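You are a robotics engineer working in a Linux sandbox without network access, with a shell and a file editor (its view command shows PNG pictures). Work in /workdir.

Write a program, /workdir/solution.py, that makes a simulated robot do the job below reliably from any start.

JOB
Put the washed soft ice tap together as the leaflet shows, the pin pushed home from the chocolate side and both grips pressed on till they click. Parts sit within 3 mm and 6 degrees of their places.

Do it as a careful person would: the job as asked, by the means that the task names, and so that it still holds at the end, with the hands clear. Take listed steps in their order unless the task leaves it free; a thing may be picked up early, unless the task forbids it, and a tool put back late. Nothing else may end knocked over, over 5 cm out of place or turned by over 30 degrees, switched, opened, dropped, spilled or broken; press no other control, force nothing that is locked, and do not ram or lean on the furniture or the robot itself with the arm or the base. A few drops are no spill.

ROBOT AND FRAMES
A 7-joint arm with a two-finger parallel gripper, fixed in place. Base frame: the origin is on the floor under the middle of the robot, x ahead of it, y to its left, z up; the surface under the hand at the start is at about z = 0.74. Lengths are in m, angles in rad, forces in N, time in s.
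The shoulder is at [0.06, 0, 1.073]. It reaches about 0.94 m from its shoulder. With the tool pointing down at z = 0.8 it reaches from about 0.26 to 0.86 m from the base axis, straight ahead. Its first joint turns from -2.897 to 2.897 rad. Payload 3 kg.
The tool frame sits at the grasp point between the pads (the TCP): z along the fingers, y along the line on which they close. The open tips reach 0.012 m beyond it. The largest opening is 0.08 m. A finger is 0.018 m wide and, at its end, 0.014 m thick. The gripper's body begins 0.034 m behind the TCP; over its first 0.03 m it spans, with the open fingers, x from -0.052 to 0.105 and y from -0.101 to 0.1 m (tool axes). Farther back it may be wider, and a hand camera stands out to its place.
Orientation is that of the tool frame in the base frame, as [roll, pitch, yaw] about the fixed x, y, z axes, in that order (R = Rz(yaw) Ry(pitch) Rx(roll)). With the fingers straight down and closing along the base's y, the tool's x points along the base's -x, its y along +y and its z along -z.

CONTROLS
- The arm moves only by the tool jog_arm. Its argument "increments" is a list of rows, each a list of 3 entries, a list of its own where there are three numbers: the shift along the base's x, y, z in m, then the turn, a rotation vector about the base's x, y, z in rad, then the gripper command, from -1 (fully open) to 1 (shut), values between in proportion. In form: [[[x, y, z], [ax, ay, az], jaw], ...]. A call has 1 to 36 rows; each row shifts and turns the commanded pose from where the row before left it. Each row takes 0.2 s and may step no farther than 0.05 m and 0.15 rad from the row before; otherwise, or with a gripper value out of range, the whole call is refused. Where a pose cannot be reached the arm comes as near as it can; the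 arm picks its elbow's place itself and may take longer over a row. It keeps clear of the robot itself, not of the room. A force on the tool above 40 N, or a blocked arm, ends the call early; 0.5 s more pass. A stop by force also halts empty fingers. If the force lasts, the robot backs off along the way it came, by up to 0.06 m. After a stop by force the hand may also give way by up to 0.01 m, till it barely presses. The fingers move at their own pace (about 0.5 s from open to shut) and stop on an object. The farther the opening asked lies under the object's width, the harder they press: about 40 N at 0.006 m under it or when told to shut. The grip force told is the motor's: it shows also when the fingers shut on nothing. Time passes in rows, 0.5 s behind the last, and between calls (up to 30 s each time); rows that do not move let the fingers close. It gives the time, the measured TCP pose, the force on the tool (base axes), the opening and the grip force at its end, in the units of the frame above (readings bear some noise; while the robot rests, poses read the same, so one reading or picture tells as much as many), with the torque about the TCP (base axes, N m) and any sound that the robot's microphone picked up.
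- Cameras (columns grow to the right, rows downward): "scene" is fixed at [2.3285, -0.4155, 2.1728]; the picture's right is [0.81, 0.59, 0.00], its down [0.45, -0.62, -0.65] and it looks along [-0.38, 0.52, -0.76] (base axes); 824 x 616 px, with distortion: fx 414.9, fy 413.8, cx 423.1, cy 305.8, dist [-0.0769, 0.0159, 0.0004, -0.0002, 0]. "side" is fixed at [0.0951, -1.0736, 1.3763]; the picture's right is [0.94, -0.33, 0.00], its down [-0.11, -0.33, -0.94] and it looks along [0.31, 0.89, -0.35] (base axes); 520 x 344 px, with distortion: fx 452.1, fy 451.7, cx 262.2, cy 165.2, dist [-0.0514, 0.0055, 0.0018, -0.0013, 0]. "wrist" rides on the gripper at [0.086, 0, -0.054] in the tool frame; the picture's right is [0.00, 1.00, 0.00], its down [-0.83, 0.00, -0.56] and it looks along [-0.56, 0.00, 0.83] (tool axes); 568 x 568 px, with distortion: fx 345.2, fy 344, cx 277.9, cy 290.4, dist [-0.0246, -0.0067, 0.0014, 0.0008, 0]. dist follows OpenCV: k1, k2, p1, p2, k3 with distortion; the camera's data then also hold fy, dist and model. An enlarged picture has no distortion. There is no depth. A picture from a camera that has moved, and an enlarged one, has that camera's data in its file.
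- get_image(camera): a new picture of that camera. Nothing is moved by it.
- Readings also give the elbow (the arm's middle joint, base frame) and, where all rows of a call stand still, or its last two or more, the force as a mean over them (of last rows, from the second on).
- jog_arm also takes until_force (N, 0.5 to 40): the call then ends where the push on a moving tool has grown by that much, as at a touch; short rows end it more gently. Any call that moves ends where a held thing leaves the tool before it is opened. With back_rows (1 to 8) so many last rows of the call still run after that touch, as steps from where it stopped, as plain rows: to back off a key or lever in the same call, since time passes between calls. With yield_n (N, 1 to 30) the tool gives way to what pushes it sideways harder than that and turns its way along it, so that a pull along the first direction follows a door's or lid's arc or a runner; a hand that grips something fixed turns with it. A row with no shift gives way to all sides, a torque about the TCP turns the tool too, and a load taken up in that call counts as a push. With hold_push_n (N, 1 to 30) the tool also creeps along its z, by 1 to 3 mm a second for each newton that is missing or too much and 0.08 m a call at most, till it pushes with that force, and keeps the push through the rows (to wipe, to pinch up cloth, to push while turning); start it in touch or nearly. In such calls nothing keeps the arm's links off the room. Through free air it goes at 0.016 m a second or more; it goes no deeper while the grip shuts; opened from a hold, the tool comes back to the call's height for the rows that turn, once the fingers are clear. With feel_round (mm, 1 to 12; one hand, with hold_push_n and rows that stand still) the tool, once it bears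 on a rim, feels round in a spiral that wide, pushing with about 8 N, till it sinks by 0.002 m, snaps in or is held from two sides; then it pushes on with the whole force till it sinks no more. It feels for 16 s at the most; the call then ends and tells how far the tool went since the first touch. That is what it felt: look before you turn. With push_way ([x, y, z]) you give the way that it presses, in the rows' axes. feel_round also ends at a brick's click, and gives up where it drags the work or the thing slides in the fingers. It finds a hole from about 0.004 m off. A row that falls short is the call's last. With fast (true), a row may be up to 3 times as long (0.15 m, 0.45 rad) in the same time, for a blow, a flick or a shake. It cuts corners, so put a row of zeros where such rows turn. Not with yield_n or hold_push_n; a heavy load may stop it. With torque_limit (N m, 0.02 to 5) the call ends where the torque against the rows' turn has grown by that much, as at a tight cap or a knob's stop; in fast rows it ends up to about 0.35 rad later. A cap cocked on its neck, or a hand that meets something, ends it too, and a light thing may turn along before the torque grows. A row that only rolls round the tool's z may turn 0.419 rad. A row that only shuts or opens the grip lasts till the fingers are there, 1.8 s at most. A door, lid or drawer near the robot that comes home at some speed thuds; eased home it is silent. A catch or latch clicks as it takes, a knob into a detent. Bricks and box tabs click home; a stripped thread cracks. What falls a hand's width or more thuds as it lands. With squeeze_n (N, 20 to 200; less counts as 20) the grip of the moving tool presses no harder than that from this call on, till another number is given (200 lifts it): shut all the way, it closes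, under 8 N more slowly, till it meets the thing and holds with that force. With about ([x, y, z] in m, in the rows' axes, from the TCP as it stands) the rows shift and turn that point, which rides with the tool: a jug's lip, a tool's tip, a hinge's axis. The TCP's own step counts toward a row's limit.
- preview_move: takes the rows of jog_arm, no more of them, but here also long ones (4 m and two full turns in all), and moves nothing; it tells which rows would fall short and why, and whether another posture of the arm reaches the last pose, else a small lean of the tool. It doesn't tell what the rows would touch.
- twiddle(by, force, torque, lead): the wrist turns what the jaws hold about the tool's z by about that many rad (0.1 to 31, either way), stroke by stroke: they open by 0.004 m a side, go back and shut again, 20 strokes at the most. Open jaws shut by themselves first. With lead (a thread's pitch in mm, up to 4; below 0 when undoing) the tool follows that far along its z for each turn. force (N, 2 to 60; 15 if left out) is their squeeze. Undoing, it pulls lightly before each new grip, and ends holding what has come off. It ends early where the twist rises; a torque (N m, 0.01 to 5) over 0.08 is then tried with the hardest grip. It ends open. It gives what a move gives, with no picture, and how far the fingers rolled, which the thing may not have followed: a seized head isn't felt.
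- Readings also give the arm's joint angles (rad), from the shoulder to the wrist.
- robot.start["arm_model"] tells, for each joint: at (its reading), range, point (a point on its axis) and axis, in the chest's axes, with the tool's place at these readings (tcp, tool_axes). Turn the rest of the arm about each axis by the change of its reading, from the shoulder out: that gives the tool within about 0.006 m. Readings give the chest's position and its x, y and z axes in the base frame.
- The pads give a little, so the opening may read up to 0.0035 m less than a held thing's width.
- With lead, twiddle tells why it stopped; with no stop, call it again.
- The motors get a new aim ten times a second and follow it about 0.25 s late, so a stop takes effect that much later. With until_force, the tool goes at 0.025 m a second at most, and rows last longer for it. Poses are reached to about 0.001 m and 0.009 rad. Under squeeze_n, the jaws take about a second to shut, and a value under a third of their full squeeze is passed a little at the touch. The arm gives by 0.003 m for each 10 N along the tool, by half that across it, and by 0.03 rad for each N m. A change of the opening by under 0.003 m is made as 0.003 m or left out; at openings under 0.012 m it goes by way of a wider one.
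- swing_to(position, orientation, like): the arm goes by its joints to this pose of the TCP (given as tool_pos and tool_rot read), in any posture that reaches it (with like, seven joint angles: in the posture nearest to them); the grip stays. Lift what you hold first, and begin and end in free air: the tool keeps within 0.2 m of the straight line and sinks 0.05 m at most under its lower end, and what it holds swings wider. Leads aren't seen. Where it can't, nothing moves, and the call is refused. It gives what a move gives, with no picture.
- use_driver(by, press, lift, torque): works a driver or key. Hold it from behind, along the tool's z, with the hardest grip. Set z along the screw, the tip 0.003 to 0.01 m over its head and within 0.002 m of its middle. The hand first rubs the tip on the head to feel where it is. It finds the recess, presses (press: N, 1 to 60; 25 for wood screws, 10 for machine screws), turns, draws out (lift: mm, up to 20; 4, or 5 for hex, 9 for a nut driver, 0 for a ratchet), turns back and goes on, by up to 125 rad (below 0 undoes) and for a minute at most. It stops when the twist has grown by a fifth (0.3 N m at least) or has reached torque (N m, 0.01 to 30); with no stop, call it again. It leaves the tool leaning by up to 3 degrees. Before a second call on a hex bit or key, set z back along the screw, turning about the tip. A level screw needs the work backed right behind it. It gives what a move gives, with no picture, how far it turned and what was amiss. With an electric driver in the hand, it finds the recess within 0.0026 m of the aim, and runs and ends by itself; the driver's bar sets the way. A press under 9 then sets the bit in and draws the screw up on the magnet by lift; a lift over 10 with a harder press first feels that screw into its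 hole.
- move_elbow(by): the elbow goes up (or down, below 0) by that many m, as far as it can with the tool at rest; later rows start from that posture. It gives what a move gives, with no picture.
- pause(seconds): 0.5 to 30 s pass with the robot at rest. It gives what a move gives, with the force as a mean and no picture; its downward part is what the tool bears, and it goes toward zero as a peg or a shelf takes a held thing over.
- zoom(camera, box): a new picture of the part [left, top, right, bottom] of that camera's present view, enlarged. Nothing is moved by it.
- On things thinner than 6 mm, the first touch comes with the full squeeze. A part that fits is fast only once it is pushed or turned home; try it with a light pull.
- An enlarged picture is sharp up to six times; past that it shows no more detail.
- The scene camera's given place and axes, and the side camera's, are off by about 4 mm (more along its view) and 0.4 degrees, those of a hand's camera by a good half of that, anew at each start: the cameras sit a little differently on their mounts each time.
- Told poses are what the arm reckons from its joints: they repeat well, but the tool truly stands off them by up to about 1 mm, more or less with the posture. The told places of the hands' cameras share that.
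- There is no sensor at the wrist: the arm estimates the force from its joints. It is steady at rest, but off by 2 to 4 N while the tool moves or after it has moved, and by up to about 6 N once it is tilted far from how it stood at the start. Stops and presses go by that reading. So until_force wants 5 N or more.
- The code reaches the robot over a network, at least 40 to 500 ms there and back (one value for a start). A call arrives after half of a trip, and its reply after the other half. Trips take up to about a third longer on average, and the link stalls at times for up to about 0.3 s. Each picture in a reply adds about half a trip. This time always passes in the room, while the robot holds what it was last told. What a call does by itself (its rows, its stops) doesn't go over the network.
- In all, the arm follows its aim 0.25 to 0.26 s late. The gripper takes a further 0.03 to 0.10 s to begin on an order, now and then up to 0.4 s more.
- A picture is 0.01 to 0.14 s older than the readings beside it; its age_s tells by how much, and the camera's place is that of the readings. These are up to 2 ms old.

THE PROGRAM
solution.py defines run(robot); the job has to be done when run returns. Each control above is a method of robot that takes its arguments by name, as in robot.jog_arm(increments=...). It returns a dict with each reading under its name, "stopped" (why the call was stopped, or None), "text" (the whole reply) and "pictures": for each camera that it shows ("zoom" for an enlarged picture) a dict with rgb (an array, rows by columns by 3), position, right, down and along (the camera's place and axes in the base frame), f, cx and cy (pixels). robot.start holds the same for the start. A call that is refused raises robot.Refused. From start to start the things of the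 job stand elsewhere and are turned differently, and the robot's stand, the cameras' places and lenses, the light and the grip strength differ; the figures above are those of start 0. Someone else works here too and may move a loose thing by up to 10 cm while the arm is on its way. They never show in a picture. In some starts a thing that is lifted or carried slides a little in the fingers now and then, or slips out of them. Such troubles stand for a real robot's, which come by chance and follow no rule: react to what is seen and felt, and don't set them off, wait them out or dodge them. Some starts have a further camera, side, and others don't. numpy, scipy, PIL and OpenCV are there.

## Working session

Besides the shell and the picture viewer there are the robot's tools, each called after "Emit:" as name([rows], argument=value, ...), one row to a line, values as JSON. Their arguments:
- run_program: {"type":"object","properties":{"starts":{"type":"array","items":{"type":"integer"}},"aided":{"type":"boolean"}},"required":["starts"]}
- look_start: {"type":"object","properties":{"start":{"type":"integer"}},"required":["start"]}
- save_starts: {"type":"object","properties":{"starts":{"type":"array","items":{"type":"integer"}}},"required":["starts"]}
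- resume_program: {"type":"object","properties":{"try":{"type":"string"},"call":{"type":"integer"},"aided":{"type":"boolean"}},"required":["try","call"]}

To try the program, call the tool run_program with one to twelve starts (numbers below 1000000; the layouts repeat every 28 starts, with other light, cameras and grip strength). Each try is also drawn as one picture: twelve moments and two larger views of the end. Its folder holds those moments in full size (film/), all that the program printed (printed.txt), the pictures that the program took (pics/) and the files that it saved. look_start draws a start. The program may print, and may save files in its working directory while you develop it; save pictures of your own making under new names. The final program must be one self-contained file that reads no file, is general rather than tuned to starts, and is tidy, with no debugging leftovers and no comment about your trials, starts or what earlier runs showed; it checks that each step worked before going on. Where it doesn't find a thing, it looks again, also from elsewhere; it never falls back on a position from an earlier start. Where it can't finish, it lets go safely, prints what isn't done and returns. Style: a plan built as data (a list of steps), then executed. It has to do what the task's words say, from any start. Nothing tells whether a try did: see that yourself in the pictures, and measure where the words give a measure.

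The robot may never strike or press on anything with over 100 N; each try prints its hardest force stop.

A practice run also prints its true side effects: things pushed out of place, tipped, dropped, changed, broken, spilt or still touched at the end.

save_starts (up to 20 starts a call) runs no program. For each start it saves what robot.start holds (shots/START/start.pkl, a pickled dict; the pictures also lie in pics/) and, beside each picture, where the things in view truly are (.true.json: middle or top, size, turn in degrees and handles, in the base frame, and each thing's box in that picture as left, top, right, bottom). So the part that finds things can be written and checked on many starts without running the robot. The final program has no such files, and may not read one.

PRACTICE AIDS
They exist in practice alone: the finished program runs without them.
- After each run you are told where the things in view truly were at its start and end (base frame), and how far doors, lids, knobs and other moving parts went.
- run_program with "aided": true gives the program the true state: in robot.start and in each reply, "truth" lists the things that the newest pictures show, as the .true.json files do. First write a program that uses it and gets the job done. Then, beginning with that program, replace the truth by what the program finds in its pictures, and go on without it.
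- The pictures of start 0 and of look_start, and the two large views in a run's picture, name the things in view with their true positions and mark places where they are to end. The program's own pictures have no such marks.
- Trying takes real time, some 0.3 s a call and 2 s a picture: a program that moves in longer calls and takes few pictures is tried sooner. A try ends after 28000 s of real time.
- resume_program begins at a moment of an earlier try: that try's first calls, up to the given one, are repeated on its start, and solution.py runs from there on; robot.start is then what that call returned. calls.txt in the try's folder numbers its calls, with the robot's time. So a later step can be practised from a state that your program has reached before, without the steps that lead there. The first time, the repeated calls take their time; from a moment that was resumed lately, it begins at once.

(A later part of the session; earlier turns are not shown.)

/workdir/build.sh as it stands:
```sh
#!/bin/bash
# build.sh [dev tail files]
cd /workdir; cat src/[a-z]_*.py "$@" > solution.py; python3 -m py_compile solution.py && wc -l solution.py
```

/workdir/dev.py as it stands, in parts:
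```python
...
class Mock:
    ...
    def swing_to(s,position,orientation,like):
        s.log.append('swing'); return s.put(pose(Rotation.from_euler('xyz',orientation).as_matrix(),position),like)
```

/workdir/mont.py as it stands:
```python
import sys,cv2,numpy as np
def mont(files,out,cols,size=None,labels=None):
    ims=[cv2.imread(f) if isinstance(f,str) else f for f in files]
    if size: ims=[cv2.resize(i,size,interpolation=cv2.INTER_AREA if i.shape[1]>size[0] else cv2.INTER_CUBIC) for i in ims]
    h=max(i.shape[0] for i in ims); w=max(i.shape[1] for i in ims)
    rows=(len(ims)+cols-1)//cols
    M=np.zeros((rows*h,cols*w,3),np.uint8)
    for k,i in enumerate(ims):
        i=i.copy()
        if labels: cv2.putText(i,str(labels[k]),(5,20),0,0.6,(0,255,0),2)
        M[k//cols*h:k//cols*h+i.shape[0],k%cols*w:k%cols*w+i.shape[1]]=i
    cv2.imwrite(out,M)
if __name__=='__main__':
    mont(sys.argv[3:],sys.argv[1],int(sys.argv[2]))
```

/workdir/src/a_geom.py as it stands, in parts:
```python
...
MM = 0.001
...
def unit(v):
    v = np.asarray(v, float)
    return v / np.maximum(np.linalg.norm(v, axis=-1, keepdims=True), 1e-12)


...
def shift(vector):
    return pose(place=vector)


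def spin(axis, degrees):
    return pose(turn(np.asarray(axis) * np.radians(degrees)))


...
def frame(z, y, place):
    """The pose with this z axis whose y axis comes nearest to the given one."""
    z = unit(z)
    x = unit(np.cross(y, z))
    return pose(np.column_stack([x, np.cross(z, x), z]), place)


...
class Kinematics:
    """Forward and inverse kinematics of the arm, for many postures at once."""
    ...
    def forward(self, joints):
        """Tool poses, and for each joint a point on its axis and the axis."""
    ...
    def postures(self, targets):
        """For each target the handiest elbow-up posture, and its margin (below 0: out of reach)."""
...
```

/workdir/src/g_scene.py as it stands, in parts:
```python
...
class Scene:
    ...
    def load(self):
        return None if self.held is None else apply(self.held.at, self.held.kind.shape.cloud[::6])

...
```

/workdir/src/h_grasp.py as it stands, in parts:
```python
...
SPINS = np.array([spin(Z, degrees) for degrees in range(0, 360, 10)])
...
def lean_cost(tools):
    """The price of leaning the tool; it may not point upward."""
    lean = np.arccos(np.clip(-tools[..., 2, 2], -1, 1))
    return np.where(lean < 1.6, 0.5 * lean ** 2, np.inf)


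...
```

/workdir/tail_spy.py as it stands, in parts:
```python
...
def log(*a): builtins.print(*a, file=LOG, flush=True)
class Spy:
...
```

```bash
cd /workdir; grep -v "swing" runs/013_start0/log.txt | cut -c1-210 | head -150
```

```text
   17 39s jog_a 1  p[554.6 180.  944.2] F[ 0.5  1.4 -4. ] w40.0 g0  {'mean force': [0.57, 1.4, -4.02], "joints allow a turn about the tool's z of": [0.873, -4.887]}
pre valve [-0.37 -0.56 -0.64 -0.81 -0.72 -0.06] 0.93
   20 43s jog_a 4  p[663.8 399.5 849.9] F[ 0.8 -0.6 -0.4] w40.0 g0  {"joints allow a turn about the tool's z of": [0.524, -5.76]}
   21 46s jog_a 9 {'until_force': 12} p[663.4 399.7 824.9] F[ 0.  -0.3 -0.1] w40.0 g0  {"joints allow a turn about the tool's z of": [0.524, -5.934]}
   22 47s jog_a 1  p[663.3 399.8 825. ] F[-0.3 -0.4  0.1] w22.9 g40  {'mean force': [-0.26, -0.39, 0.04], "joints allow a turn about the tool's z of": [0.524, -5.934]}
   23 48s jog_a 4  p[663.  399.9 870.1] F[ 1.   0.9 -2.2] w22.9 g40  {"joints allow a turn about the tool's z of": [0.524, -5.76]}
in hand [ -0.9    0.11   1.06 -13.41   1.27   0.2 ] 0.92 [('draw valve', array([-0.01,  1.51,  0.7 ]), 1), ('draw valve', array([ -7.01, -41.49, -44.3 ]), 0)]
in hand [ 0.25  0.01 -0.01 -2.56  0.88  0.13] 0.91 [('draw valve', array([0.42, 0.99, 1.6 ]), 1), ('draw valve', array([ -15.58,  218.99, -118.4 ]), 0)]
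block [ 0.23  0.01 -0.22  0.95  0.46 -0.62]
end [671.52 141.05 860.45] way [-0.  0. -1.]
   30 60s jog_a 9  p[672.1 141.1 917.7] F[ 0.6 -0.9 -1.6] w22.9 g40  {"joints allow a turn about the tool's z of": [2.094, -4.712]}
mouth error [ 0.58  0.08  0.25 -0.63  0.37 -2.29]
   31 62s jog_a 8 {'until_force': 25} p[672.  140.9 909.5] F[ 0.8 -0.6 -0.7] w22.9 g40  {"joints allow a turn about the tool's z of": [2.094, -4.712]}
left 49 true 49.0 push -0.7 
   32 64s jog_a 8 {'until_force': 25} p[671.9 140.7 901.7] F[ 0.4  0.  -2.4] w22.9 g40  {"joints allow a turn about the tool's z of": [2.094, -4.712]}
left 41 true 41.2 push -2.4 
   33 67s jog_a 8 {'until_force': 25} p[672.  140.6 893.4] F[-0.1  0.5 -2. ] w22.9 g40  {"joints allow a turn about the tool's z of": [2.094, -4.712]}
left 33 true 32.9 push -2.0 
   34 69s jog_a 8 {'until_force': 25} p[672.2 140.7 885.7] F[ 0.  -0.8 -1.2] w22.7 g40  {"joints allow a turn about the tool's z of": [2.094, -4.712]}
left 25 true 25.2 push -1.2 
   35 71s jog_a 8 {'until_force': 25} p[672.3 140.2 877.2] F[-0.2 -2.1 -1.4] w22.7 g40  {"joints allow a turn about the tool's z of": [2.094, -4.712]}
left 17 true 16.7 push -1.4 
   36 73s jog_a 8 {'until_force': 25} p[671.9 140.6 869.1] F[-1.  -1.2 -1.4] w22.7 g40  {"joints allow a turn about the tool's z of": [2.094, -4.712]}
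left 9 true 8.6 push -1.4 
   37 75s jog_a 3 {'until_force': 25} p[672.2 140.4 867.4] F[-0.7 -2.3 -0.3] w22.7 g40  {"joints allow a turn about the tool's z of": [2.094, -4.712]}
left 6 true 6.9 push -0.3 
   38 76s jog_a 2 {'until_force': 25} p[671.9 139.9 866.4] F[-0.4 -3.9  2.2] w22.7 g40  {"joints allow a turn about the tool's z of": [2.094, -4.712]}
left 4 true 5.9 push 2.2 
   39 77s jog_a 2 {'until_force': 25} p[671.8 139.8 866.2] F[-1.1 -4.5  4. ] w22.7 g40  {"joints allow a turn about the tool's z of": [2.094, -4.712]}
left 2 true 5.7 push 4.0 
   40 78s jog_a 2 {'until_force': 25} p[671.8 139.3 864.2] F[-1.6 -4.8  4.9] w22.7 g40  {"joints allow a turn about the tool's z of": [2.094, -4.712]}
left 0 true 3.7 push 4.9 
   41 79s jog_a 2 {'until_force': 25} p[672.  139.8 862.5] F[-4.9 -6.3  8.2] w22.7 g40  {"joints allow a turn about the tool's z of": [2.094, -4.712]}
left -2 true 2.0 push 8.2 
   42 80s jog_a 2 {'until_force': 25} p[672.  139.7 862.4] F[-4.1 -5.5 11.2] w22.7 g40  {"joints allow a turn about the tool's z of": [2.094, -4.712]}
left -4 true 1.9 push 11.2 
   43 81s jog_a 2 {'until_force': 25} p[672.  139.8 862.4] F[-5.7 -5.8 15.2] w22.7 g40  {"joints allow a turn about the tool's z of": [2.094, -4.712]}
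left -6 true 1.9 push 15.2 
   44 82s jog_a 2 {'until_force': 25} p[672.1 139.8 862.4] F[-7.3 -6.2 19. ] w22.7 g40  {"joints allow a turn about the tool's z of": [2.094, -4.712]}
left -8 true 1.9 push 19.0 
in hand [ 1.38 -0.   -0.02  0.59  9.1   0.06] 0.41 [('draw valve', array([0.92, 1.06, 1.37]), 0), ('draw valve', array([-16.08, 218.06, -36.63]), 0)]
   46 84s jog_a 4  p[672.  139.7 862.5] F[-0.6 -2.2 -0.4] w22.7 g40  {"joints allow a turn about the tool's z of": [2.094, -4.712]}
   47 84s jog_a 1  p[671.5 136.3 862.7] F[-4.5 -6.8  0.3] w31.7 g0  {'mean force': [-3.43, -5.72, 0.08], "joints allow a turn about the tool's z of": [2.094, -4.712]}
   48 86s jog_a 4  p[671.7 139.7 905.9] F[-0.7 -1.  -2.1] w32.8 g0  {"joints allow a turn about the tool's z of": [2.094, -4.712]}
truth [('draw valve', array([-30.37,   8.8 ,  86.1 ]), 0), ('draw valve', array([ -82.38, -198.43,   47.99]), 0)]
   50 87s jog_a 1  p[671.9 139.8 905.6] F[-0.6 -1.  -2.2] w39.6 g0  {'mean force': [-0.61, -0.93, -2.22], "joints allow a turn about the tool's z of": [2.094, -4.712]}
pre valve [-1.02 -1.29 -0.5   3.33 -3.74  2.5 ] 0.88
   53 90s jog_a 4  p[654.5 355.5 849.8] F[ 0.2 -0.5 -1.7] w39.6 g0  {"joints allow a turn about the tool's z of": [1.92, -4.712]}
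   54 93s jog_a 9 {'until_force': 12} p[654.5 355.6 824.6] F[-1.2  0.2 -1.5] w39.6 g0  {"joints allow a turn about the tool's z of": [1.92, -4.712]}
   55 94s jog_a 1  p[654.5 355.6 824.8] F[-1.1  0.5 -1.2] w22.9 g40  {'mean force': [-1.07, 0.36, -1.28], "joints allow a turn about the tool's z of": [1.92, -4.712]}
   56 95s jog_a 4  p[654.3 355.5 870.4] F[-0.9 -0.7 -2.2] w22.9 g40  {"joints allow a turn about the tool's z of": [1.92, -4.712]}
in hand [-0.77 -0.15  1.97 -4.37  5.56  0.04] 0.92 [('draw valve', array([  17.41, -211.31,   -6.04]), 0), ('draw valve', array([0.41, 1.69, 0.96]), 0)]
in hand [-1.22 -0.54 -0.64  1.41 -0.51  0.15] 0.93 [('draw valve', array([ 54.57,  24.78, -80.97]), 0), ('draw valve', array([0.57, 1.78, 1.03]), 0)]
block [ 1.14  1.85 -0.12 -0.49  0.11  6.  ]
end [620.17 126.31 860.5 ] way [-0.  0. -1.]
   62 102s jog_a 3  p[619.8 126.1 917.3] F[ 0.9  0.  -0.4] w22.9 g40  {"joints allow a turn about the tool's z of": [1.222, -5.236]}
mouth error [-0.38 -0.19 -0.2   5.68 -0.45 -0.63]
   63 104s jog_a 8 {'until_force': 25} p[619.7 126.4 909.7] F[ 1.1  0.7 -1.7] w22.9 g40  {"joints allow a turn about the tool's z of": [1.222, -5.236]}
left 49 true 49.2 push -1.7 
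   64 106s jog_a 8 {'until_force': 25} p[620.4 126.7 901.6] F[-0.5  0.3 -1.6] w22.9 g40  {"joints allow a turn about the tool's z of": [1.222, -5.76]}
left 41 true 41.1 push -1.6 
   65 108s jog_a 8 {'until_force': 25} p[620.3 126.7 893.8] F[-0.8 -0.3 -1.8] w22.9 g40  {"joints allow a turn about the tool's z of": [1.222, -5.76]}
left 33 true 33.3 push -1.8 
   66 111s jog_a 8 {'until_force': 25} p[620.6 126.5 885.5] F[-1.  -0.9 -2. ] w22.9 g39  {"joints allow a turn about the tool's z of": [1.222, -5.76]}
left 25 true 25.0 push -2.0 
   67 113s jog_a 8 {'until_force': 25} p[620.7 126.2 877.6] F[ 0.9 -0.5 -1.6] w22.9 g40  {"joints allow a turn about the tool's z of": [1.222, -5.76]}
left 17 true 17.1 push -1.6 
   68 115s jog_a 8 {'until_force': 25} p[620.4 126.5 869.3] F[ 1.2  0.5 -1.9] w22.9 g40  {"joints allow a turn about the tool's z of": [1.222, -5.76]}
left 9 true 8.8 push -1.9 
   69 116s jog_a 3 {'until_force': 25} p[620.2 126.6 866.6] F[ 0.4  0.1 -2.1] w22.9 g40  {"joints allow a turn about the tool's z of": [1.222, -5.76]}
left 6 true 6.1 push -2.1 
   70 117s jog_a 2 {'until_force': 25} p[620.5 126.7 865.1] F[ 0.3  0.1 -1.7] w22.9 g40  {"joints allow a turn about the tool's z of": [1.222, -5.76]}
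left 4 true 4.6 push -1.7 
   71 118s jog_a 2 {'until_force': 25} p[620.4 126.6 862.9] F[-0.5  0.   0.2] w22.9 g41  {"joints allow a turn about the tool's z of": [1.222, -5.76]}
left 2 true 2.4 push 0.2 
   72 120s jog_a 2 {'until_force': 25} p[620.5 126.6 862.9] F[-1.3 -0.2  3.6] w22.9 g40  {"joints allow a turn about the tool's z of": [1.222, -5.76]}
left 0 true 2.4 push 3.6 
   73 120s jog_a 2 {'until_force': 25} p[620.4 126.5 862.8] F[-0.9  0.7  7.1] w22.9 g40  {"joints allow a turn about the tool's z of": [1.222, -5.76]}
left -2 true 2.3 push 7.1 
   74 122s jog_a 2 {'until_force': 25} p[620.7 126.5 862.8] F[-1.6  0.2 10.8] w22.9 g40  {"joints allow a turn about the tool's z of": [1.222, -5.76]}
left -4 true 2.3 push 10.8 
   75 123s jog_a 2 {'until_force': 25} p[621.2 126.7 862.8] F[-2.9 -0.1 15.1] w22.9 g40  {"joints allow a turn about the tool's z of": [1.222, -5.76]}
left -6 true 2.3 push 15.1 
   76 124s jog_a 2 {'until_force': 25} p[621.5 126.7 862.8] F[-4.7 -0.5 19.4] w22.9 g39  {"joints allow a turn about the tool's z of": [1.222, -5.76]}
left -8 true 2.3 push 19.4 
in hand [ 0.66 -0.27  0.35  0.32  8.96  0.2 ] 0.51 [('draw valve', array([51.97, 19.74,  1.27]), 0), ('draw valve', array([0.97, 0.74, 1.27]), 0)]
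   78 125s jog_a 4  p[621.5 126.7 863. ] F[ 0.2  0.1 -0.7] w22.9 g40  {"joints allow a turn about the tool's z of": [1.222, -5.76]}
   79 126s jog_a 1  p[621.5 126.7 863. ] F[ 0.4  0.1 -1.4] w31.9 g0  {'mean force': [0.38, 0.12, -1.31], "joints allow a turn about the tool's z of": [1.222, -5.76]}
   80 128s jog_a 4  p[620.9 126.7 905.7] F[ 1.2 -0.3 -1.3] w31.9 g0  {"joints allow a turn about the tool's z of": [1.222, -5.236]}
truth [('draw valve', array([-30.37,   8.8 ,  86.1 ]), 0), ('draw valve', array([24.97, 10.18, 86.1 ]), 0)]
   82 129s jog_a 1  p[621.1 126.5 905.8] F[ 1.2 -0.3 -1.1] w28.8 g0  {'mean force': [1.21, -0.28, -1.12], "joints allow a turn about the tool's z of": [1.222, -5.236]}
pre vanilla lever [-0.82 -0.91 -0.02 -0.71 -2.07 -2.05] 0.94
   85 132s jog_a 4  p[657.    1.5 833. ] F[-0.7  0.1 -0.1] w28.8 g0  {"joints allow a turn about the tool's z of": [1.745, -5.236]}
   86 135s jog_a 9 {'until_force': 12} p[656.9   1.3 808. ] F[ 0.2  1.4 -0.3] w28.8 g0  {"joints allow a turn about the tool's z of": [1.745, -5.236]}
   87 136s jog_a 1  p[656.8   1.3 807.9] F[ 0.1  1.4 -0.4] w13.4 g40  {'mean force': [0.12, 1.4, -0.41], "joints allow a turn about the tool's z of": [1.745, -5.236]}
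   88 137s jog_a 4  p[657.1   1.6 853.2] F[ 0.8 -0.8 -2.3] w13.4 g40  {"joints allow a turn about the tool's z of": [1.745, -5.236]}
in hand [-0.77 -0.48  0.85  1.28  3.93  1.42] 0.79 [('vanilla lever', array([ 0.52,  1.63, -0.31]), 1)]
in hand [ 0.09 -0.84  0.21  2.34 -3.71 -1.04] 0.81 [('vanilla lever', array([ 0.72,  1.06, -0.16]), 1)]
block [ 0.91  2.08 -0.63  0.05  2.84 10.06]
end [662.94 175.34 896.5 ] way [ 0.32 -0.95 -0.  ]
   95 146s jog_a 1  p[644.7 229.8 896.1] F[ 0.5 -0.1 -1.5] w13.4 g40  {"joints allow a turn about the tool's z of": [1.047, -5.76]}
mouth error [ 0.31 -0.49 -0.43 -2.87  2.08 -5.16]
   96 148s jog_a 8 {'until_force': 25} p[645.8 225.8 896.7] F[-1.8  5.9 -1.1] w13.4 g39  {"joints allow a turn about the tool's z of": [1.047, -5.76]}
left 50 true 53.3 push 6.2 
   97 150s jog_a 8 {'until_force': 25} p[647.5 221.7 899.7] F[-5.2 11.8  5.7] w13.4 g40  {"joints allow a turn about the tool's z of": [1.047, -5.76]}
left 42 true 48.9 push 12.8 
in hand [ 3.59  0.51 -0.07 -4.57 84.88  1.58] 0.97 [('vanilla lever', array([0.21, 1.89, 0.02]), 6)]
   99 152s jog_a 3  p[647.5 221.6 899.9] F[ 1.2  1.3 -1.4] w13.4 g40  {"joints allow a turn about the tool's z of": [1.047, -5.76]}
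   100 153s jog_a 1  p[647.  221.9 899.9] F[ 0.7 -0.7 -1.7] w22.4 g0  {'mean force': [0.87, -0.29, -1.56], "joints allow a turn about the tool's z of": [1.047, -5.76]}
   101 155s jog_a 4  p[647.4 221.3 943.1] F[ 1.9  1.1 -2.2] w22.4 g0  {"joints allow a turn about the tool's z of": [1.047, -5.76]}
truth [('vanilla lever', array([   4.22, -126.32,    7.03]), 92)]
   103 156s jog_a 1  p[647.5 221.1 943.2] F[ 1.9  1.1 -2.2] w30.4 g0  {'mean force': [1.96, 1.04, -2.2], "joints allow a turn about the tool's z of": [1.047, -5.76]}
pre chocolate lever [-0.92 -1.15 -0.19  1.33  1.67 -7.64] 0.92
   107 168s jog_a 4  p[ 652.8 -109.9  832.7] F[-0.6 -0.9 -0.5] w30.4 g0  {"joints allow a turn about the tool's z of": [5.585, -1.396]}
   108 170s jog_a 9 {'until_force': 12} p[ 652.8 -110.4  807.7] F[ 0.8 -0.8 -1.4] w30.4 g0  {"joints allow a turn about the tool's z of": [5.585, -1.396]}
   109 171s jog_a 1  p[ 652.8 -110.3  807.6] F[ 0.7 -0.7 -1.4] w13.4 g40  {'mean force': [0.76, -0.75, -1.39], "joints allow a turn about the tool's z of": [5.585, -1.396]}
   110 173s jog_a 4  p[ 652.5 -110.1  852.8] F[-0.1 -1.3 -2.2] w13.4 g40  {"joints allow a turn about the tool's z of": [5.585, -1.396]}
in hand [-0.61  0.74  1.08  6.36 15.51 -0.81] 0.95 [('chocolate lever', array([1.79, 0.55, 0.26]), 1)]
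in hand [ 0.48 -0.19  0.57  1.91 17.78  1.06] 0.42 [('chocolate lever', array([-2.11,  2.63,  2.05]), 0)]
block [ 0.56  2.21 -0.24 -0.43  1.27 10.73]
end [606.96 157.9  897.39] way [ 0.32 -0.95 -0.  ]
   117 186s jog_a 1  p[588.8 212.4 897.3] F[ 0.4 -0.4 -2.3] w13.4 g40  {"joints allow a turn about the tool's z of": [1.047, -5.934]}
mouth error [ 0.39 -0.45 -0.12  2.75  0.31  3.05]
   118 188s jog_a 8 {'until_force': 25} p[590.2 206.9 897.5] F[ 0.6  5.1 -1.1] w13.4 g40  {"joints allow a turn about the tool's z of": [1.047, -5.934]}
left 50 true 51.8 push 4.6 
   119 190s jog_a 8 {'until_force': 25} p[592.1 203.6 899.7] F[-3.3 10.1  2.5] w13.4 g40  {"joints allow a turn about the tool's z of": [1.047, -5.934]}
left 42 true 48.1 push 10.6 
in hand [ 2.93 -0.23 -0.63 -0.25 41.97  0.59] 0.41 [('chocolate lever', array([-1.16,  1.54,  1.22]), 3)]
   121 193s jog_a 3  p[591.9 204.2 899.6] F[ 0.8  0.3 -1.6] w13.4 g40  {"joints allow a turn about the tool's z of": [1.047, -5.934]}
   122 194s jog_a 1  p[591.6 205.  899.5] F[ 0.7  0.  -1.1] w22.4 g0  {'mean force': [0.71, 0.04, -1.2], "joints allow a turn about the tool's z of": [1.047, -5.934]}
   123 196s jog_a 4  p[590.4 205.  943.4] F[ 0.  -0.7 -1.1] w22.4 g0  {"joints allow a turn about the tool's z of": [0.524, -5.411]}
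truth [('chocolate lever', array([ 73.59, -95.91,  16.05]), 94)]
   125 199s jog_a 1  p[590.5 205.  943.3] F[-0.1 -0.7 -1. ] w34.5 g0  {'mean force': [-0.06, -0.63, -1.05], "joints allow a turn about the tool's z of": [0.524, -5.411]}
pre pin [-1.43 -1.29 -0.14  0.08  0.17 -1.21] 0.9
   129 208s jog_a 4  p[ 549.5 -138.8  792.4] F[-0.5 -0.6 -0.3] w34.5 g0  {"joints allow a turn about the tool's z of": [4.712, -2.618]}
   130 211s jog_a 9 {'until_force': 12} p[ 549.4 -138.5  766.7] F[ 0.4 -0.2 -1.4] w34.5 g0  {"joints allow a turn about the tool's z of": [4.712, -2.618]}
   131 212s jog_a 1  p[ 549.4 -138.5  766.6] F[ 0.4 -0.1 -1.4] w16.5 g40  {'mean force': [0.45, -0.19, -1.41], "joints allow a turn about the tool's z of": [4.712, -2.618]}
   132 213s jog_a 4  p[ 549.1 -138.4  812.4] F[ 0.5 -0.4 -1.3] w16.5 g40  {"joints allow a turn about the tool's z of": [4.712, -2.443]}
in hand [-0.39 -0.09 -0.87  0.07 -5.07  2.05] 0.52 [('pivot pin', array([ 5.16,  1.77, -2.01]), 16)]
```

View /workdir/runs/013_start0/film.png

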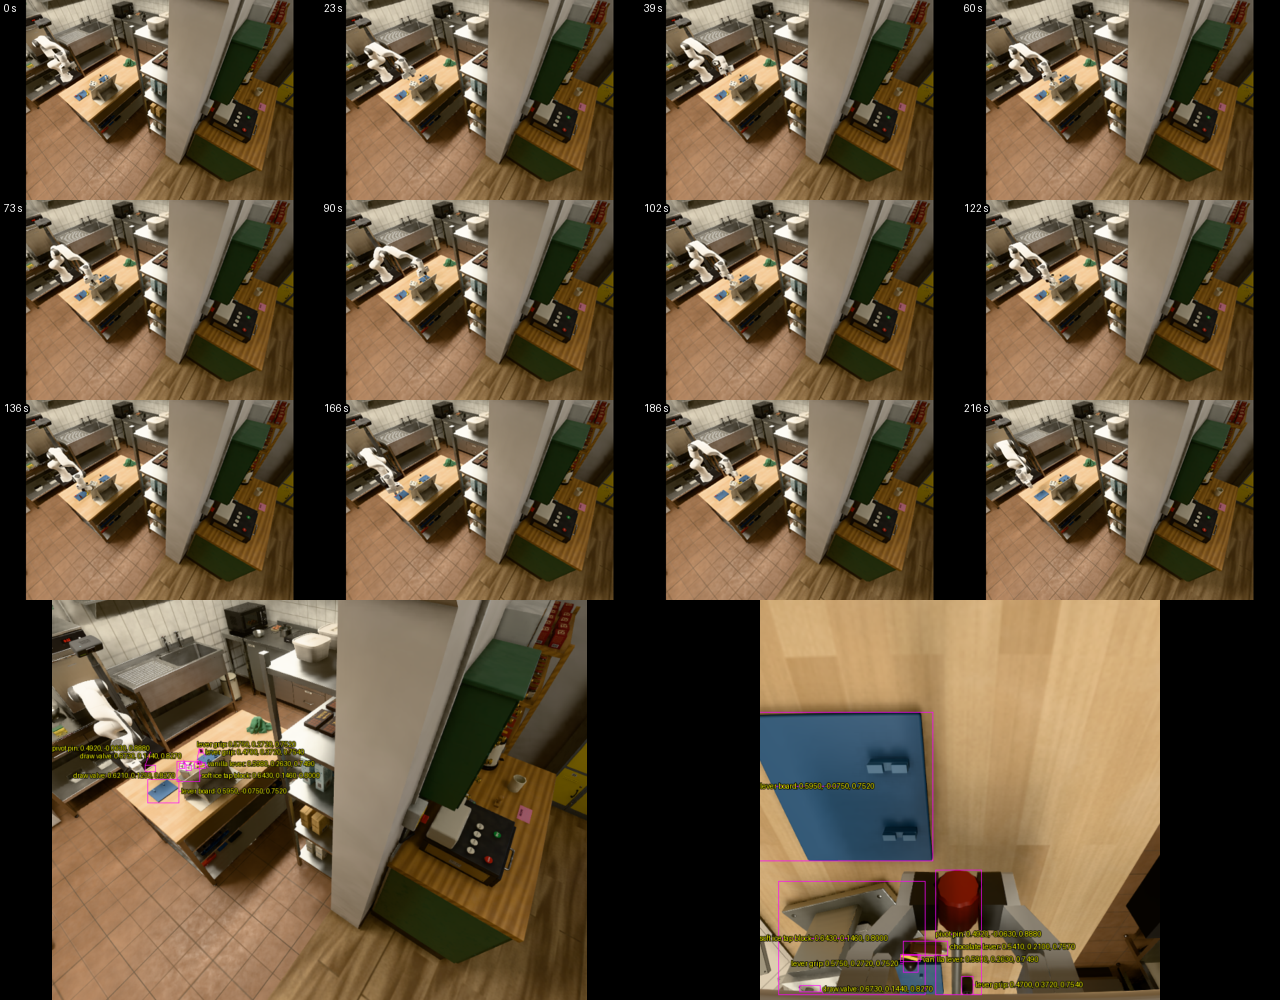

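```bash
cd /workdir; tail -5 runs/013_start0/log.txt | cut -c1-200; ls runs/013_start0/pics | grep png | tr '\n' ' '; python3 - <<'E'
import json
t=json.load(open('/workdir/shots/0/pics/000_wrist.true.json'))
print({k:v for k,v in t.items() if k!='things'}); print(t['things'][0]); print([u for u in t['things'] if 'block' in u['name']])
E
python3 - <<'E'
import glob,cv2,sys
sys.path.insert(0,'/workdir')
from mont import mont
fs=sorted(glob.glob('/workdir/runs/013_start0/pics/*.png'))[-28:]
mont([cv2.imread(f)[::-1,::-1].copy() for f in fs[:24]],'/workdir/v/a.png',6,size=(300,300),labels=[f.split('/')[-1][:3] for f in fs])
E
```

```text
   131 212s jog_a 1  p[ 549.4 -138.5  766.6] F[ 0.4 -0.1 -1.4] w16.5 g40  {'mean force': [0.45, -0.19, -1.41], "joints allow a turn about the tool's z of": [4.712, -2.618]}
   132 213s jog_a 4  p[ 549.1 -138.4  812.4] F[ 0.5 -0.4 -1.3] w16.5 g40  {"joints allow a turn about the tool's z of": [4.712, -2.443]}
in hand [-0.39 -0.09 -0.87  0.07 -5.07  2.05] 0.52 [('pivot pin', array([ 5.16,  1.77, -2.01]), 16)]
   134 216s swing 0  p[ 491.5 -121.2  892.5] F[-0.8  0.6 -1.2] w16.5 g40  
   REFUSED swing_to it found no way there; nothing moved
000_scene.png 000_side.png 000_wrist.png 002_wrist.png 005_wrist.png 007_wrist.png 010_zoom.png 013_zoom.png 015_zoom.png 018_zoom.png 020_zoom.png 024_zoom.png 030_zoom.png 035_zoom.png 036_zoom.png 056_zoom.png 061_zoom.png 064_zoom.png 070_zoom.png 074_zoom.png 075_zoom.png 095_zoom.png 099_zoom.png 103_zoom.png 109_zoom.png 114_zoom.png 115_zoom.png 119_zoom.png 124_zoom.png 129_zoom.png 134_zoom.png 139_zoom.png 140_zoom.png 145_zoom.png 149_zoom.png 154_zoom.png 160_zoom.png {'time_s': 0.0}
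{'name': 'soft ice tap block', 'centre': [0.642, 0.143, 0.8], 'size': [0.17, 0.13, 0.119], 'yaw': -161.0, 'tilt': 0, 'foot_top_z': [0.74, 0.859], 'box': [321, 196, 443, 355]}
[{'name': 'soft ice tap block', 'centre': [0.642, 0.143, 0.8], 'size': [0.17, 0.13, 0.119], 'yaw': -161.0, 'tilt': 0, 'foot_top_z': [0.74, 0.859], 'box': [321, 196, 443, 355]}]
```

View /workdir/v/a.png

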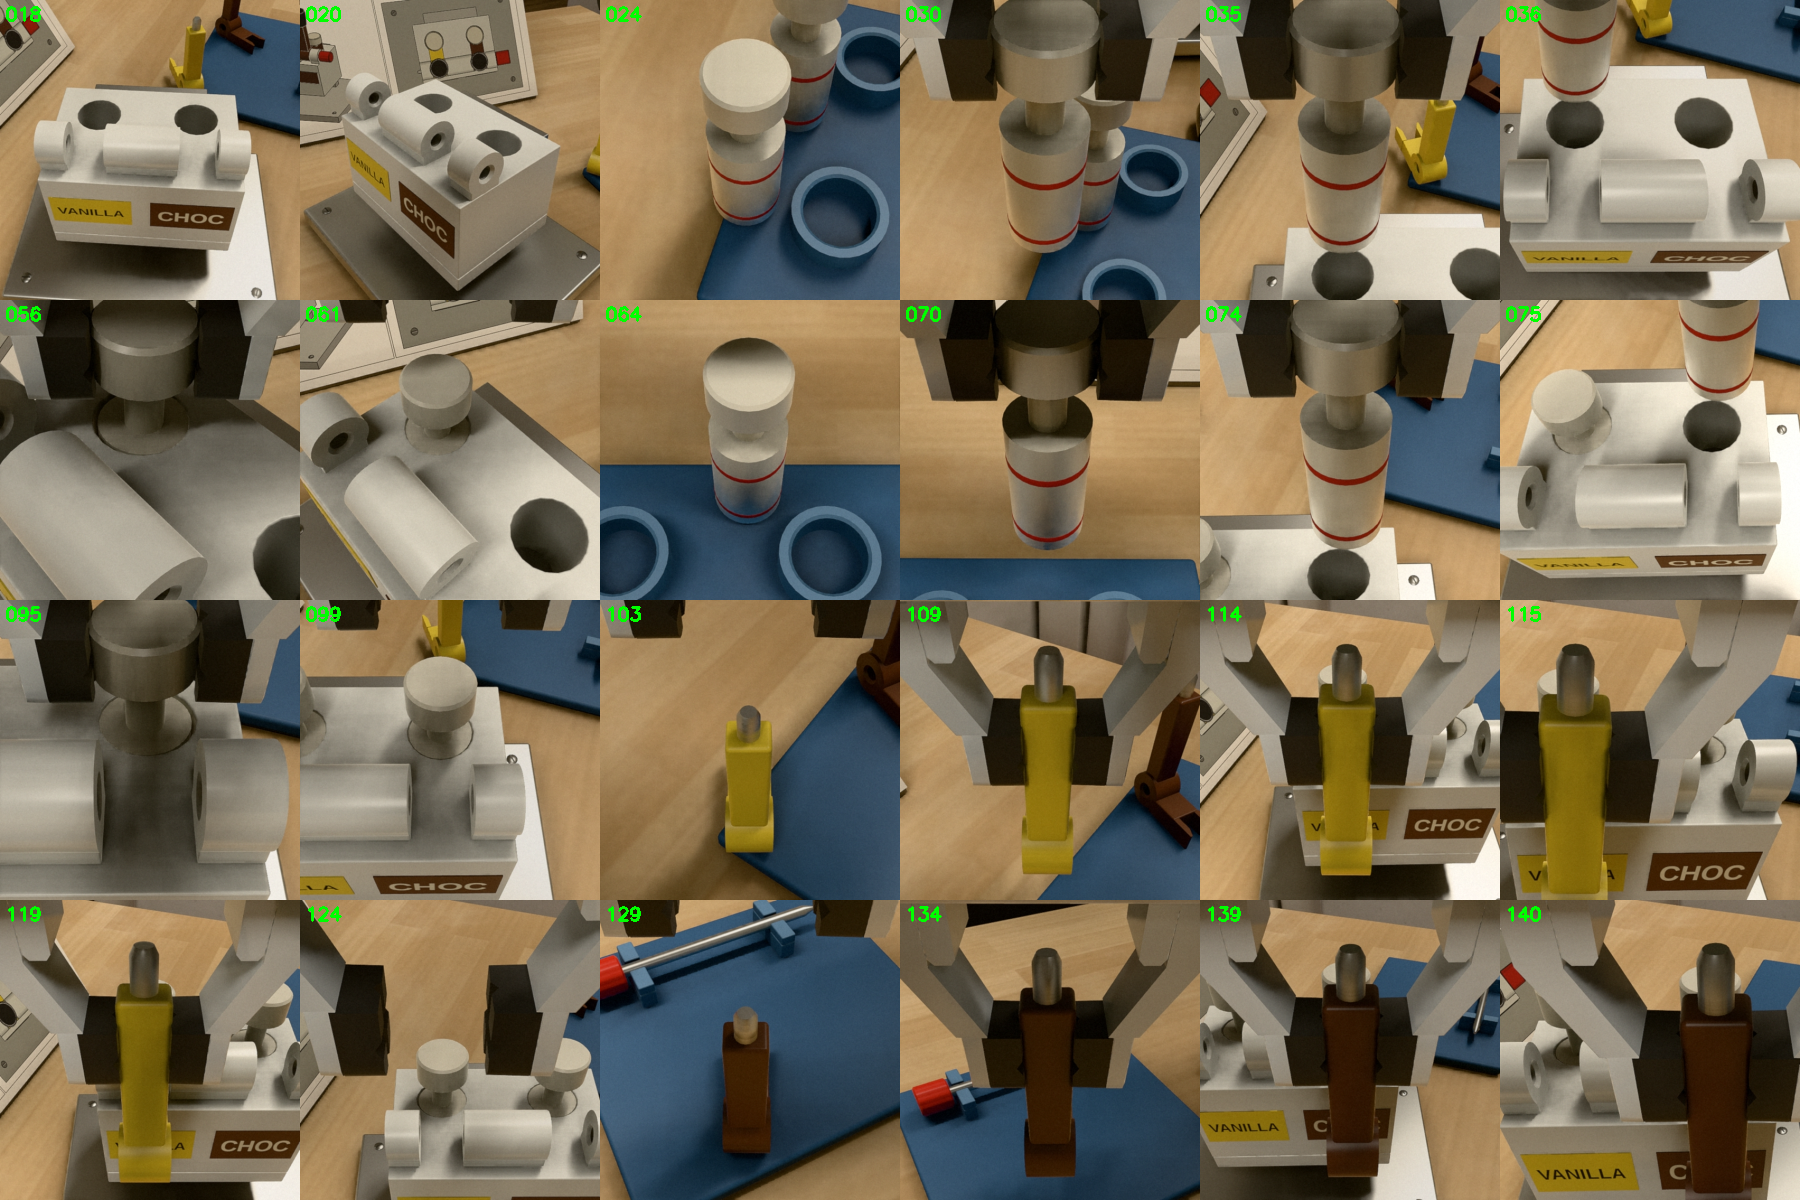

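```bash
cd /workdir; cat > tail_t.py <<'E'
def run(robot):
    robot = Spy(robot); K = Kinematics(robot.start) if 'arm_model' in robot.start else None
    log(list(robot.start.keys()))
    if K is None:
        K = Kinematics(pickle.loads(START))
    q0 = np.array(robot.start['joint angles']); log('q0', q0, K.low, K.high)
    B = shift((0.642,0.143,0.741)) @ spin(Z,-161)
    home = B @ frame(-X,Z,(.052,-.0215,.1082))
    g = spin(Y, 90) @ shift(-4.5*MM*Z); g = shift(-12*MM*Z) @ g
    tools = shift(B[:3,0]*0.125) @ home @ SPINS @ g
    ok = np.isfinite(lean_cost(tools)); tools = tools[ok]
    qs, m = K.postures(tools)
    for T, q, mm in zip(tools, qs, m):
        if mm < 0.08: continue
        log('try', np.degrees(np.arccos(-T[2,2])).round(), T[:3,2], q, round(mm,2))
        try:
            o = robot.swing_to(position=(T[:3,3]+0.0*Z).tolist(), orientation=Rotation.from_matrix(T[:3,:3]).as_euler('xyz').tolist(), like=q.tolist())
            log('    got', np.array(o['joint angles']))
            o = robot.swing_to(position=robot.start['tool_pos'], orientation=robot.start['tool_rot'], like=q0.tolist())
        except robot.Refused: pass
E
python3 - <<'E'
import pickle
s=pickle.load(open('/workdir/shots/0/start.pkl','rb')); s.pop('pictures')
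open('/workdir/tail_t.py','a').write(f"\nSTART={pickle.dumps(s)!r}\n")
E
./build.sh tail_spy.py tail_t.py; tail -3 runs/013_start0/calls.txt
```

```text
1380 solution.py
132 213.1 s jog_arm
133 213.2 s zoom
134 216.2 s swing_to
```

Emit:
resume_program(try="013_start0", call=134)

```text
start 0: the program ran to its end; ended at 315 s after 34 calls; force stops 0; side effects: ice tap pin is still touched; picture: runs/014_start0/film.png
truly, at the start (base frame, m): soft ice tap block middle [0.642, 0.143, 0.8], turned -161.0 degrees; draw valve middle [0.664, 0.4, 0.789], turned -123.0 degrees; vanilla lever middle [0.667, -0.011, 0.789], turned -145.0 degrees; draw valve middle [0.656, 0.357, 0.789], turned 0.0 degrees; chocolate lever middle [0.639, -0.101, 0.789], turned 63.0 degrees; pivot pin middle [0.551, -0.081, 0.762], turned -90.0 degrees; lever grip middle [0.47, 0.372, 0.754], turned 79.0 degrees; lever grip middle [0.601, 0.272, 0.752], turned 166.0 degrees; lever board middle [0.595, -0.075, 0.752], turned -90.0 degrees
truly, at the end (base frame, m): soft ice tap block middle [0.643, 0.146, 0.8], turned -160.0 degrees; draw valve middle [0.673, 0.144, 0.827], turned -73.0 degrees; vanilla lever middle [0.598, 0.263, 0.749], turned -106.0 degrees; draw valve middle [0.621, 0.125, 0.827], turned -71.0 degrees; chocolate lever middle [0.541, 0.21, 0.757], turned -97.0 degrees; pivot pin middle [0.491, -0.064, 0.888], turned -90.0 degrees; lever grip middle [0.47, 0.372, 0.754], turned 79.0 degrees; lever grip middle [0.575, 0.272, 0.752], turned -180.0 degrees; lever board middle [0.595, -0.075, 0.752], turned -90.0 degrees
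solution.py:1373: RuntimeWarning: invalid value encountered in arccos
  log('try', np.degrees(np.arccos(-T[2,2])).round(), T[:3,2], q, round(mm,2))
```

```bash
cd /workdir; cut -c1-130 runs/014_start0/log.txt | grep -v "p\[ 49" | head -70
```

```text
['stopped', 'text', 'time_s', 'tool_pos', 'tool_rot', 'force', 'torque', 'grip_width', 'grasp_force', 'joint angles', 'elbow', 'ch
q0 [-0.31  0.03  0.03  2.57  0.    0.54 -1.84] [-2.86 -1.73 -2.86  0.1  -2.86 -0.58 -3.65] [2.86 1.73 2.86 3.04 2.86 3.12 2.08]
try 90.0 [-0.33  0.95  0.  ] [-0.24  0.65  0.    2.17  1.03  1.74 -1.3 ] 0.87
   1 219s swing 0  p[457.3  97.8 849.2] F[-4.3 -1.3 -3.1] w16.5 g40  
    got [-0.23  0.65 -0.    2.17  1.03  1.74 -1.31]
try 90.0 [ 0.33 -0.95  0.  ] [ 0.88  0.61 -0.11  2.28 -1.11  1.63  1.31] 0.76
   REFUSED swing_to it found no way there; nothing moved
try 80.0 [ 0.32 -0.93 -0.17] [ 0.81  0.5  -0.08  2.35 -1.12  1.49  1.28] 0.69
   REFUSED swing_to it found no way there; nothing moved
try 70.0 [ 0.31 -0.89 -0.34] [ 0.74  0.39 -0.06  2.41 -1.12  1.34  1.23] 0.63
   REFUSED swing_to it found no way there; nothing moved
try 60.0 [ 0.28 -0.82 -0.5 ] [ 0.65  0.29 -0.04  2.47 -1.1   1.18  1.17] 0.57
   REFUSED swing_to it found no way there; nothing moved
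try 50.0 [ 0.25 -0.72 -0.64] [ 0.56  0.21 -0.02  2.52 -1.07  1.01  1.09] 0.52
   3 228s swing 0  p[455.1 104.9 852.1] F[-0.7 -0.6 -3.6] w16.5 g39  
    got [ 0.5   0.21  0.04  2.52 -1.09  1.02  1.1 ]
try 40.0 [ 0.21 -0.61 -0.77] [ 0.47  0.15 -0.01  2.57 -1.02  0.85  0.99] 0.47
   5 238s swing 0  p[454.8 104.8 852.8] F[ 0.2 -0.3 -1.8] w16.5 g40  
    got [ 0.42  0.15  0.04  2.57 -1.02  0.85  0.99]
try 30.0 [ 0.16 -0.47 -0.87] [ 0.38  0.1   0.    2.61 -0.92  0.68  0.84] 0.43
   7 247s swing 0  p[455.2 104.2 853. ] F[ 0.7  0.7 -2.6] w16.5 g40  
    got [ 0.34  0.1   0.04  2.61 -0.91  0.69  0.84]
try 20.0 [ 0.11 -0.32 -0.94] [ 0.3   0.07  0.01  2.65 -0.74  0.53  0.63] 0.39
   9 256s swing 0  p[455.8 103.7 853.9] F[ 0.6 -0.3 -2.4] w16.5 g40  
    got [ 0.29  0.07  0.02  2.65 -0.73  0.53  0.63]
try 10.0 [ 0.06 -0.16 -0.98] [ 0.25  0.06  0.01  2.69 -0.44  0.42  0.33] 0.35
   11 263s swing 0  p[455.8 102.8 853.5] F[-0.8  0.1 -0.8] w16.5 g41  
    got [ 0.25  0.05  0.01  2.69 -0.44  0.42  0.32]
try nan [ 0. -0. -1.] [ 0.25  0.05  0.    2.7  -0.    0.39 -0.08] 0.34
   13 270s swing 0  p[456.2 101.9 853.6] F[ 0.2 -1.6 -1.6] w16.5 g40  
    got [ 0.21  0.05  0.04  2.7   0.01  0.39 -0.09]
try 10.0 [-0.06  0.16 -0.98] [ 0.24  0.06 -0.01  2.67  0.4   0.46 -0.46] 0.37
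   15 276s swing 0  p[456.6 101.2 853.6] F[-1.1 -0.3 -1. ] w16.5 g40  
    got [ 0.16  0.06  0.07  2.67  0.39  0.46 -0.46]
try 20.0 [-0.11  0.32 -0.94] [ 0.19  0.08 -0.01  2.62  0.65  0.59 -0.72] 0.42
   17 282s swing 0  p[456.3 100.8 853.7] F[-0.7  0.8 -0.6] w16.5 g40  
    got [ 0.1   0.08  0.08  2.62  0.64  0.59 -0.72]
try 30.0 [-0.16  0.47 -0.87] [ 0.12  0.12 -0.01  2.57  0.8   0.75 -0.9 ] 0.47
   19 287s swing 0  p[456.8  99.9 853.1] F[-1.7 -0.3 -1. ] w16.5 g40  
    got [ 0.04  0.12  0.07  2.57  0.78  0.74 -0.89]
try 40.0 [-0.21  0.61 -0.77] [ 0.04  0.18 -0.    2.51  0.89  0.92 -1.02] 0.52
   21 292s swing 0  p[456.6  99.2 853.2] F[-1.8 -0.6 -1.7] w16.5 g40  
    got [ 0.03  0.17  0.    2.52  0.88  0.92 -1.02]
try 50.0 [-0.25  0.72 -0.64] [-0.04  0.25 -0.    2.45  0.94  1.09 -1.11] 0.58
   23 297s swing 0  p[457.8  99.  852.1] F[-2.3 -1.  -1.6] w16.5 g40  
    got [-0.03  0.25 -0.01  2.45  0.94  1.09 -1.11]
try 60.0 [-0.28  0.82 -0.5 ] [-0.1   0.34 -0.    2.39  0.97  1.26 -1.18] 0.65
   25 302s swing 0  p[457.   98.4 852.2] F[-4.5  0.  -1.4] w16.5 g40  
    got [-0.15  0.34  0.04  2.39  0.96  1.25 -1.17]
try 70.0 [-0.31  0.89 -0.34] [-0.16  0.44 -0.    2.32  0.99  1.42 -1.23] 0.72
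   27 307s swing 0  p[457.2  98.2 850.9] F[-3.7 -0.2 -3. ] w16.5 g40  
    got [-0.18  0.44  0.02  2.32  0.98  1.42 -1.23]
try 80.0 [-0.32  0.93 -0.17] [-0.21  0.54  0.    2.25  1.01  1.58 -1.27] 0.79
   29 313s swing 0  p[457.9  98.1 850.2] F[-4.9 -0.6 -1.9] w16.5 g40  
    got [-0.22  0.54  0.02  2.25  1.01  1.57 -1.26]
```

```bash
cd /workdir; cat > t15.py <<'E'
from dev import *
K=Kinematics(Mock(0).start)
q0=np.array([-0.31,0.03,0.03,2.57,0.,0.54,-1.84])
for q,ok in (([-0.24,0.65,0.,2.17,1.03,1.74,-1.3],1),([0.88,0.61,-0.11,2.28,-1.11,1.63,1.31],0),([0.74,0.39,-0.06,2.41,-1.12,1.34,1.23],0),([0.65,0.29,-0.04,2.47,-1.1,1.18,1.17],0),([0.56,0.21,-0.02,2.52,-1.07,1.01,1.09],1),([0.47,0.15,-0.01,2.57,-1.02,0.85,0.99],1)):
    sh=np.linspace(0,1,30); P=K.forward(q0+sh[:,None]*(np.array(q)-q0))[0][:,:3,3]
    d=unit(P[-1]-P[0]); off=(P-P[0])-np.outer((P-P[0])@d,d)
    print(ok,'sag',round(min(P[0,2],P[-1,2])-P[:,2].min(),3),'stray',np.linalg.norm(P-P[0]-sh[:,None]*(P[-1]-P[0]),axis=1).max().round(3),np.linalg.norm(off,axis=1).max().round(3))
E
python3 t15.py; grep swing runs/014_start0/log.txt | head -6 | cut -c1-60
```

```text
1 sag 0.029 stray 0.064 0.063
0 sag 0.033 stray 0.073 0.065
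0 sag 0.018 stray 0.052 0.041
0 sag 0.01 stray 0.041 0.028
1 sag 0.003 stray 0.029 0.016
1 sag 0.0 stray 0.02 0.008
   1 219s swing 0  p[457.3  97.8 849.2] F[-4.3 -1.3 -3.1] w1
   2 222s swing 0  p[ 491.5 -121.2  892.6] F[-0.1  0.7 -1.2]
   REFUSED swing_to it found no way there; nothing moved
   REFUSED swing_to it found no way there; nothing moved
   REFUSED swing_to it found no way there; nothing moved
   REFUSED swing_to it found no way there; nothing moved
```

```bash
cd /workdir; cat > tail_t.py <<'E'
def run(robot):
    robot = Spy(robot); K = Kinematics(robot.start)
    def go(q):
        q=np.array(q,float); T=K.forward(q)[0][0]; log('try', q, T[:3,3])
        try:
            o = robot.swing_to(position=T[:3,3].tolist(), orientation=Rotation.from_matrix(T[:3,:3]).as_euler('xyz').tolist(), like=q.tolist())
            log('    got', np.array(o['joint angles']))
        except robot.Refused: pass
    base=[0,-0.2,0,2.3,0,1.05,0]
    for j7 in (-3.2,-0.3,-3.2,-0.1,-3.2,0.8,-3.2,1.9):
        go(base[:6]+[j7])
    for q in ([-0.31,-0.2,0.03,2.57,0.,0.77,-1.84],[0.88,0.31,-0.11,2.28,-1.11,1.63,1.31],[-0.31,-0.2,0.03,2.57,0.,0.77,-1.84],[0.88,0.31,-0.11,2.28,-1.11,1.63,0.5],[-0.31,0.03,0.03,2.57,0.,0.54,-1.84],[0.88,0.61,-0.11,2.28,-1.11,1.63,1.31],[-0.31,0.03,0.03,2.57,0.,0.54,0],[0.88,0.61,-0.11,2.28,-1.11,1.63,1.31]): go(q)
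E
./build.sh tail_spy.py tail_t.py
```

```text
1370 solution.py
```

Emit:
run_program(starts=[0])

```text
start 0: the program ran to its end; ended at 79 s after 16 calls; force stops 0; side effects: none; picture: runs/015_start0/film.png
truly, at the start (base frame, m): soft ice tap block middle [0.642, 0.143, 0.8], turned -161.0 degrees; draw valve middle [0.664, 0.4, 0.789], turned -123.0 degrees; vanilla lever middle [0.667, -0.011, 0.789], turned -145.0 degrees; draw valve middle [0.656, 0.357, 0.789], turned 0.0 degrees; chocolate lever middle [0.639, -0.101, 0.789], turned 63.0 degrees; pivot pin middle [0.551, -0.081, 0.762], turned -90.0 degrees; lever grip middle [0.47, 0.372, 0.754], turned 79.0 degrees; lever grip middle [0.601, 0.272, 0.752], turned 166.0 degrees; lever board middle [0.595, -0.075, 0.752], turned -90.0 degrees
truly, at the end (base frame, m): soft ice tap block middle [0.642, 0.143, 0.8], turned -161.0 degrees; draw valve middle [0.664, 0.4, 0.789], turned -123.0 degrees; vanilla lever middle [0.667, -0.011, 0.789], turned -145.0 degrees; draw valve middle [0.656, 0.357, 0.789], turned 0.0 degrees; chocolate lever middle [0.639, -0.101, 0.789], turned 63.0 degrees; pivot pin middle [0.551, -0.081, 0.762], turned -90.0 degrees; lever grip middle [0.47, 0.372, 0.754], turned 79.0 degrees; lever grip middle [0.601, 0.272, 0.752], turned 166.0 degrees; lever board middle [0.595, -0.075, 0.752], turned -90.0 degrees; valve board middle [0.595, 0.365, 0.751], turned -90.0 degrees; soft ice tap leaflet middle [0.896, 0.181, 0.873], turned -91.0 degrees; beech peg middle [0.51, -0.025, 0.426], turned -90.0 degrees
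```

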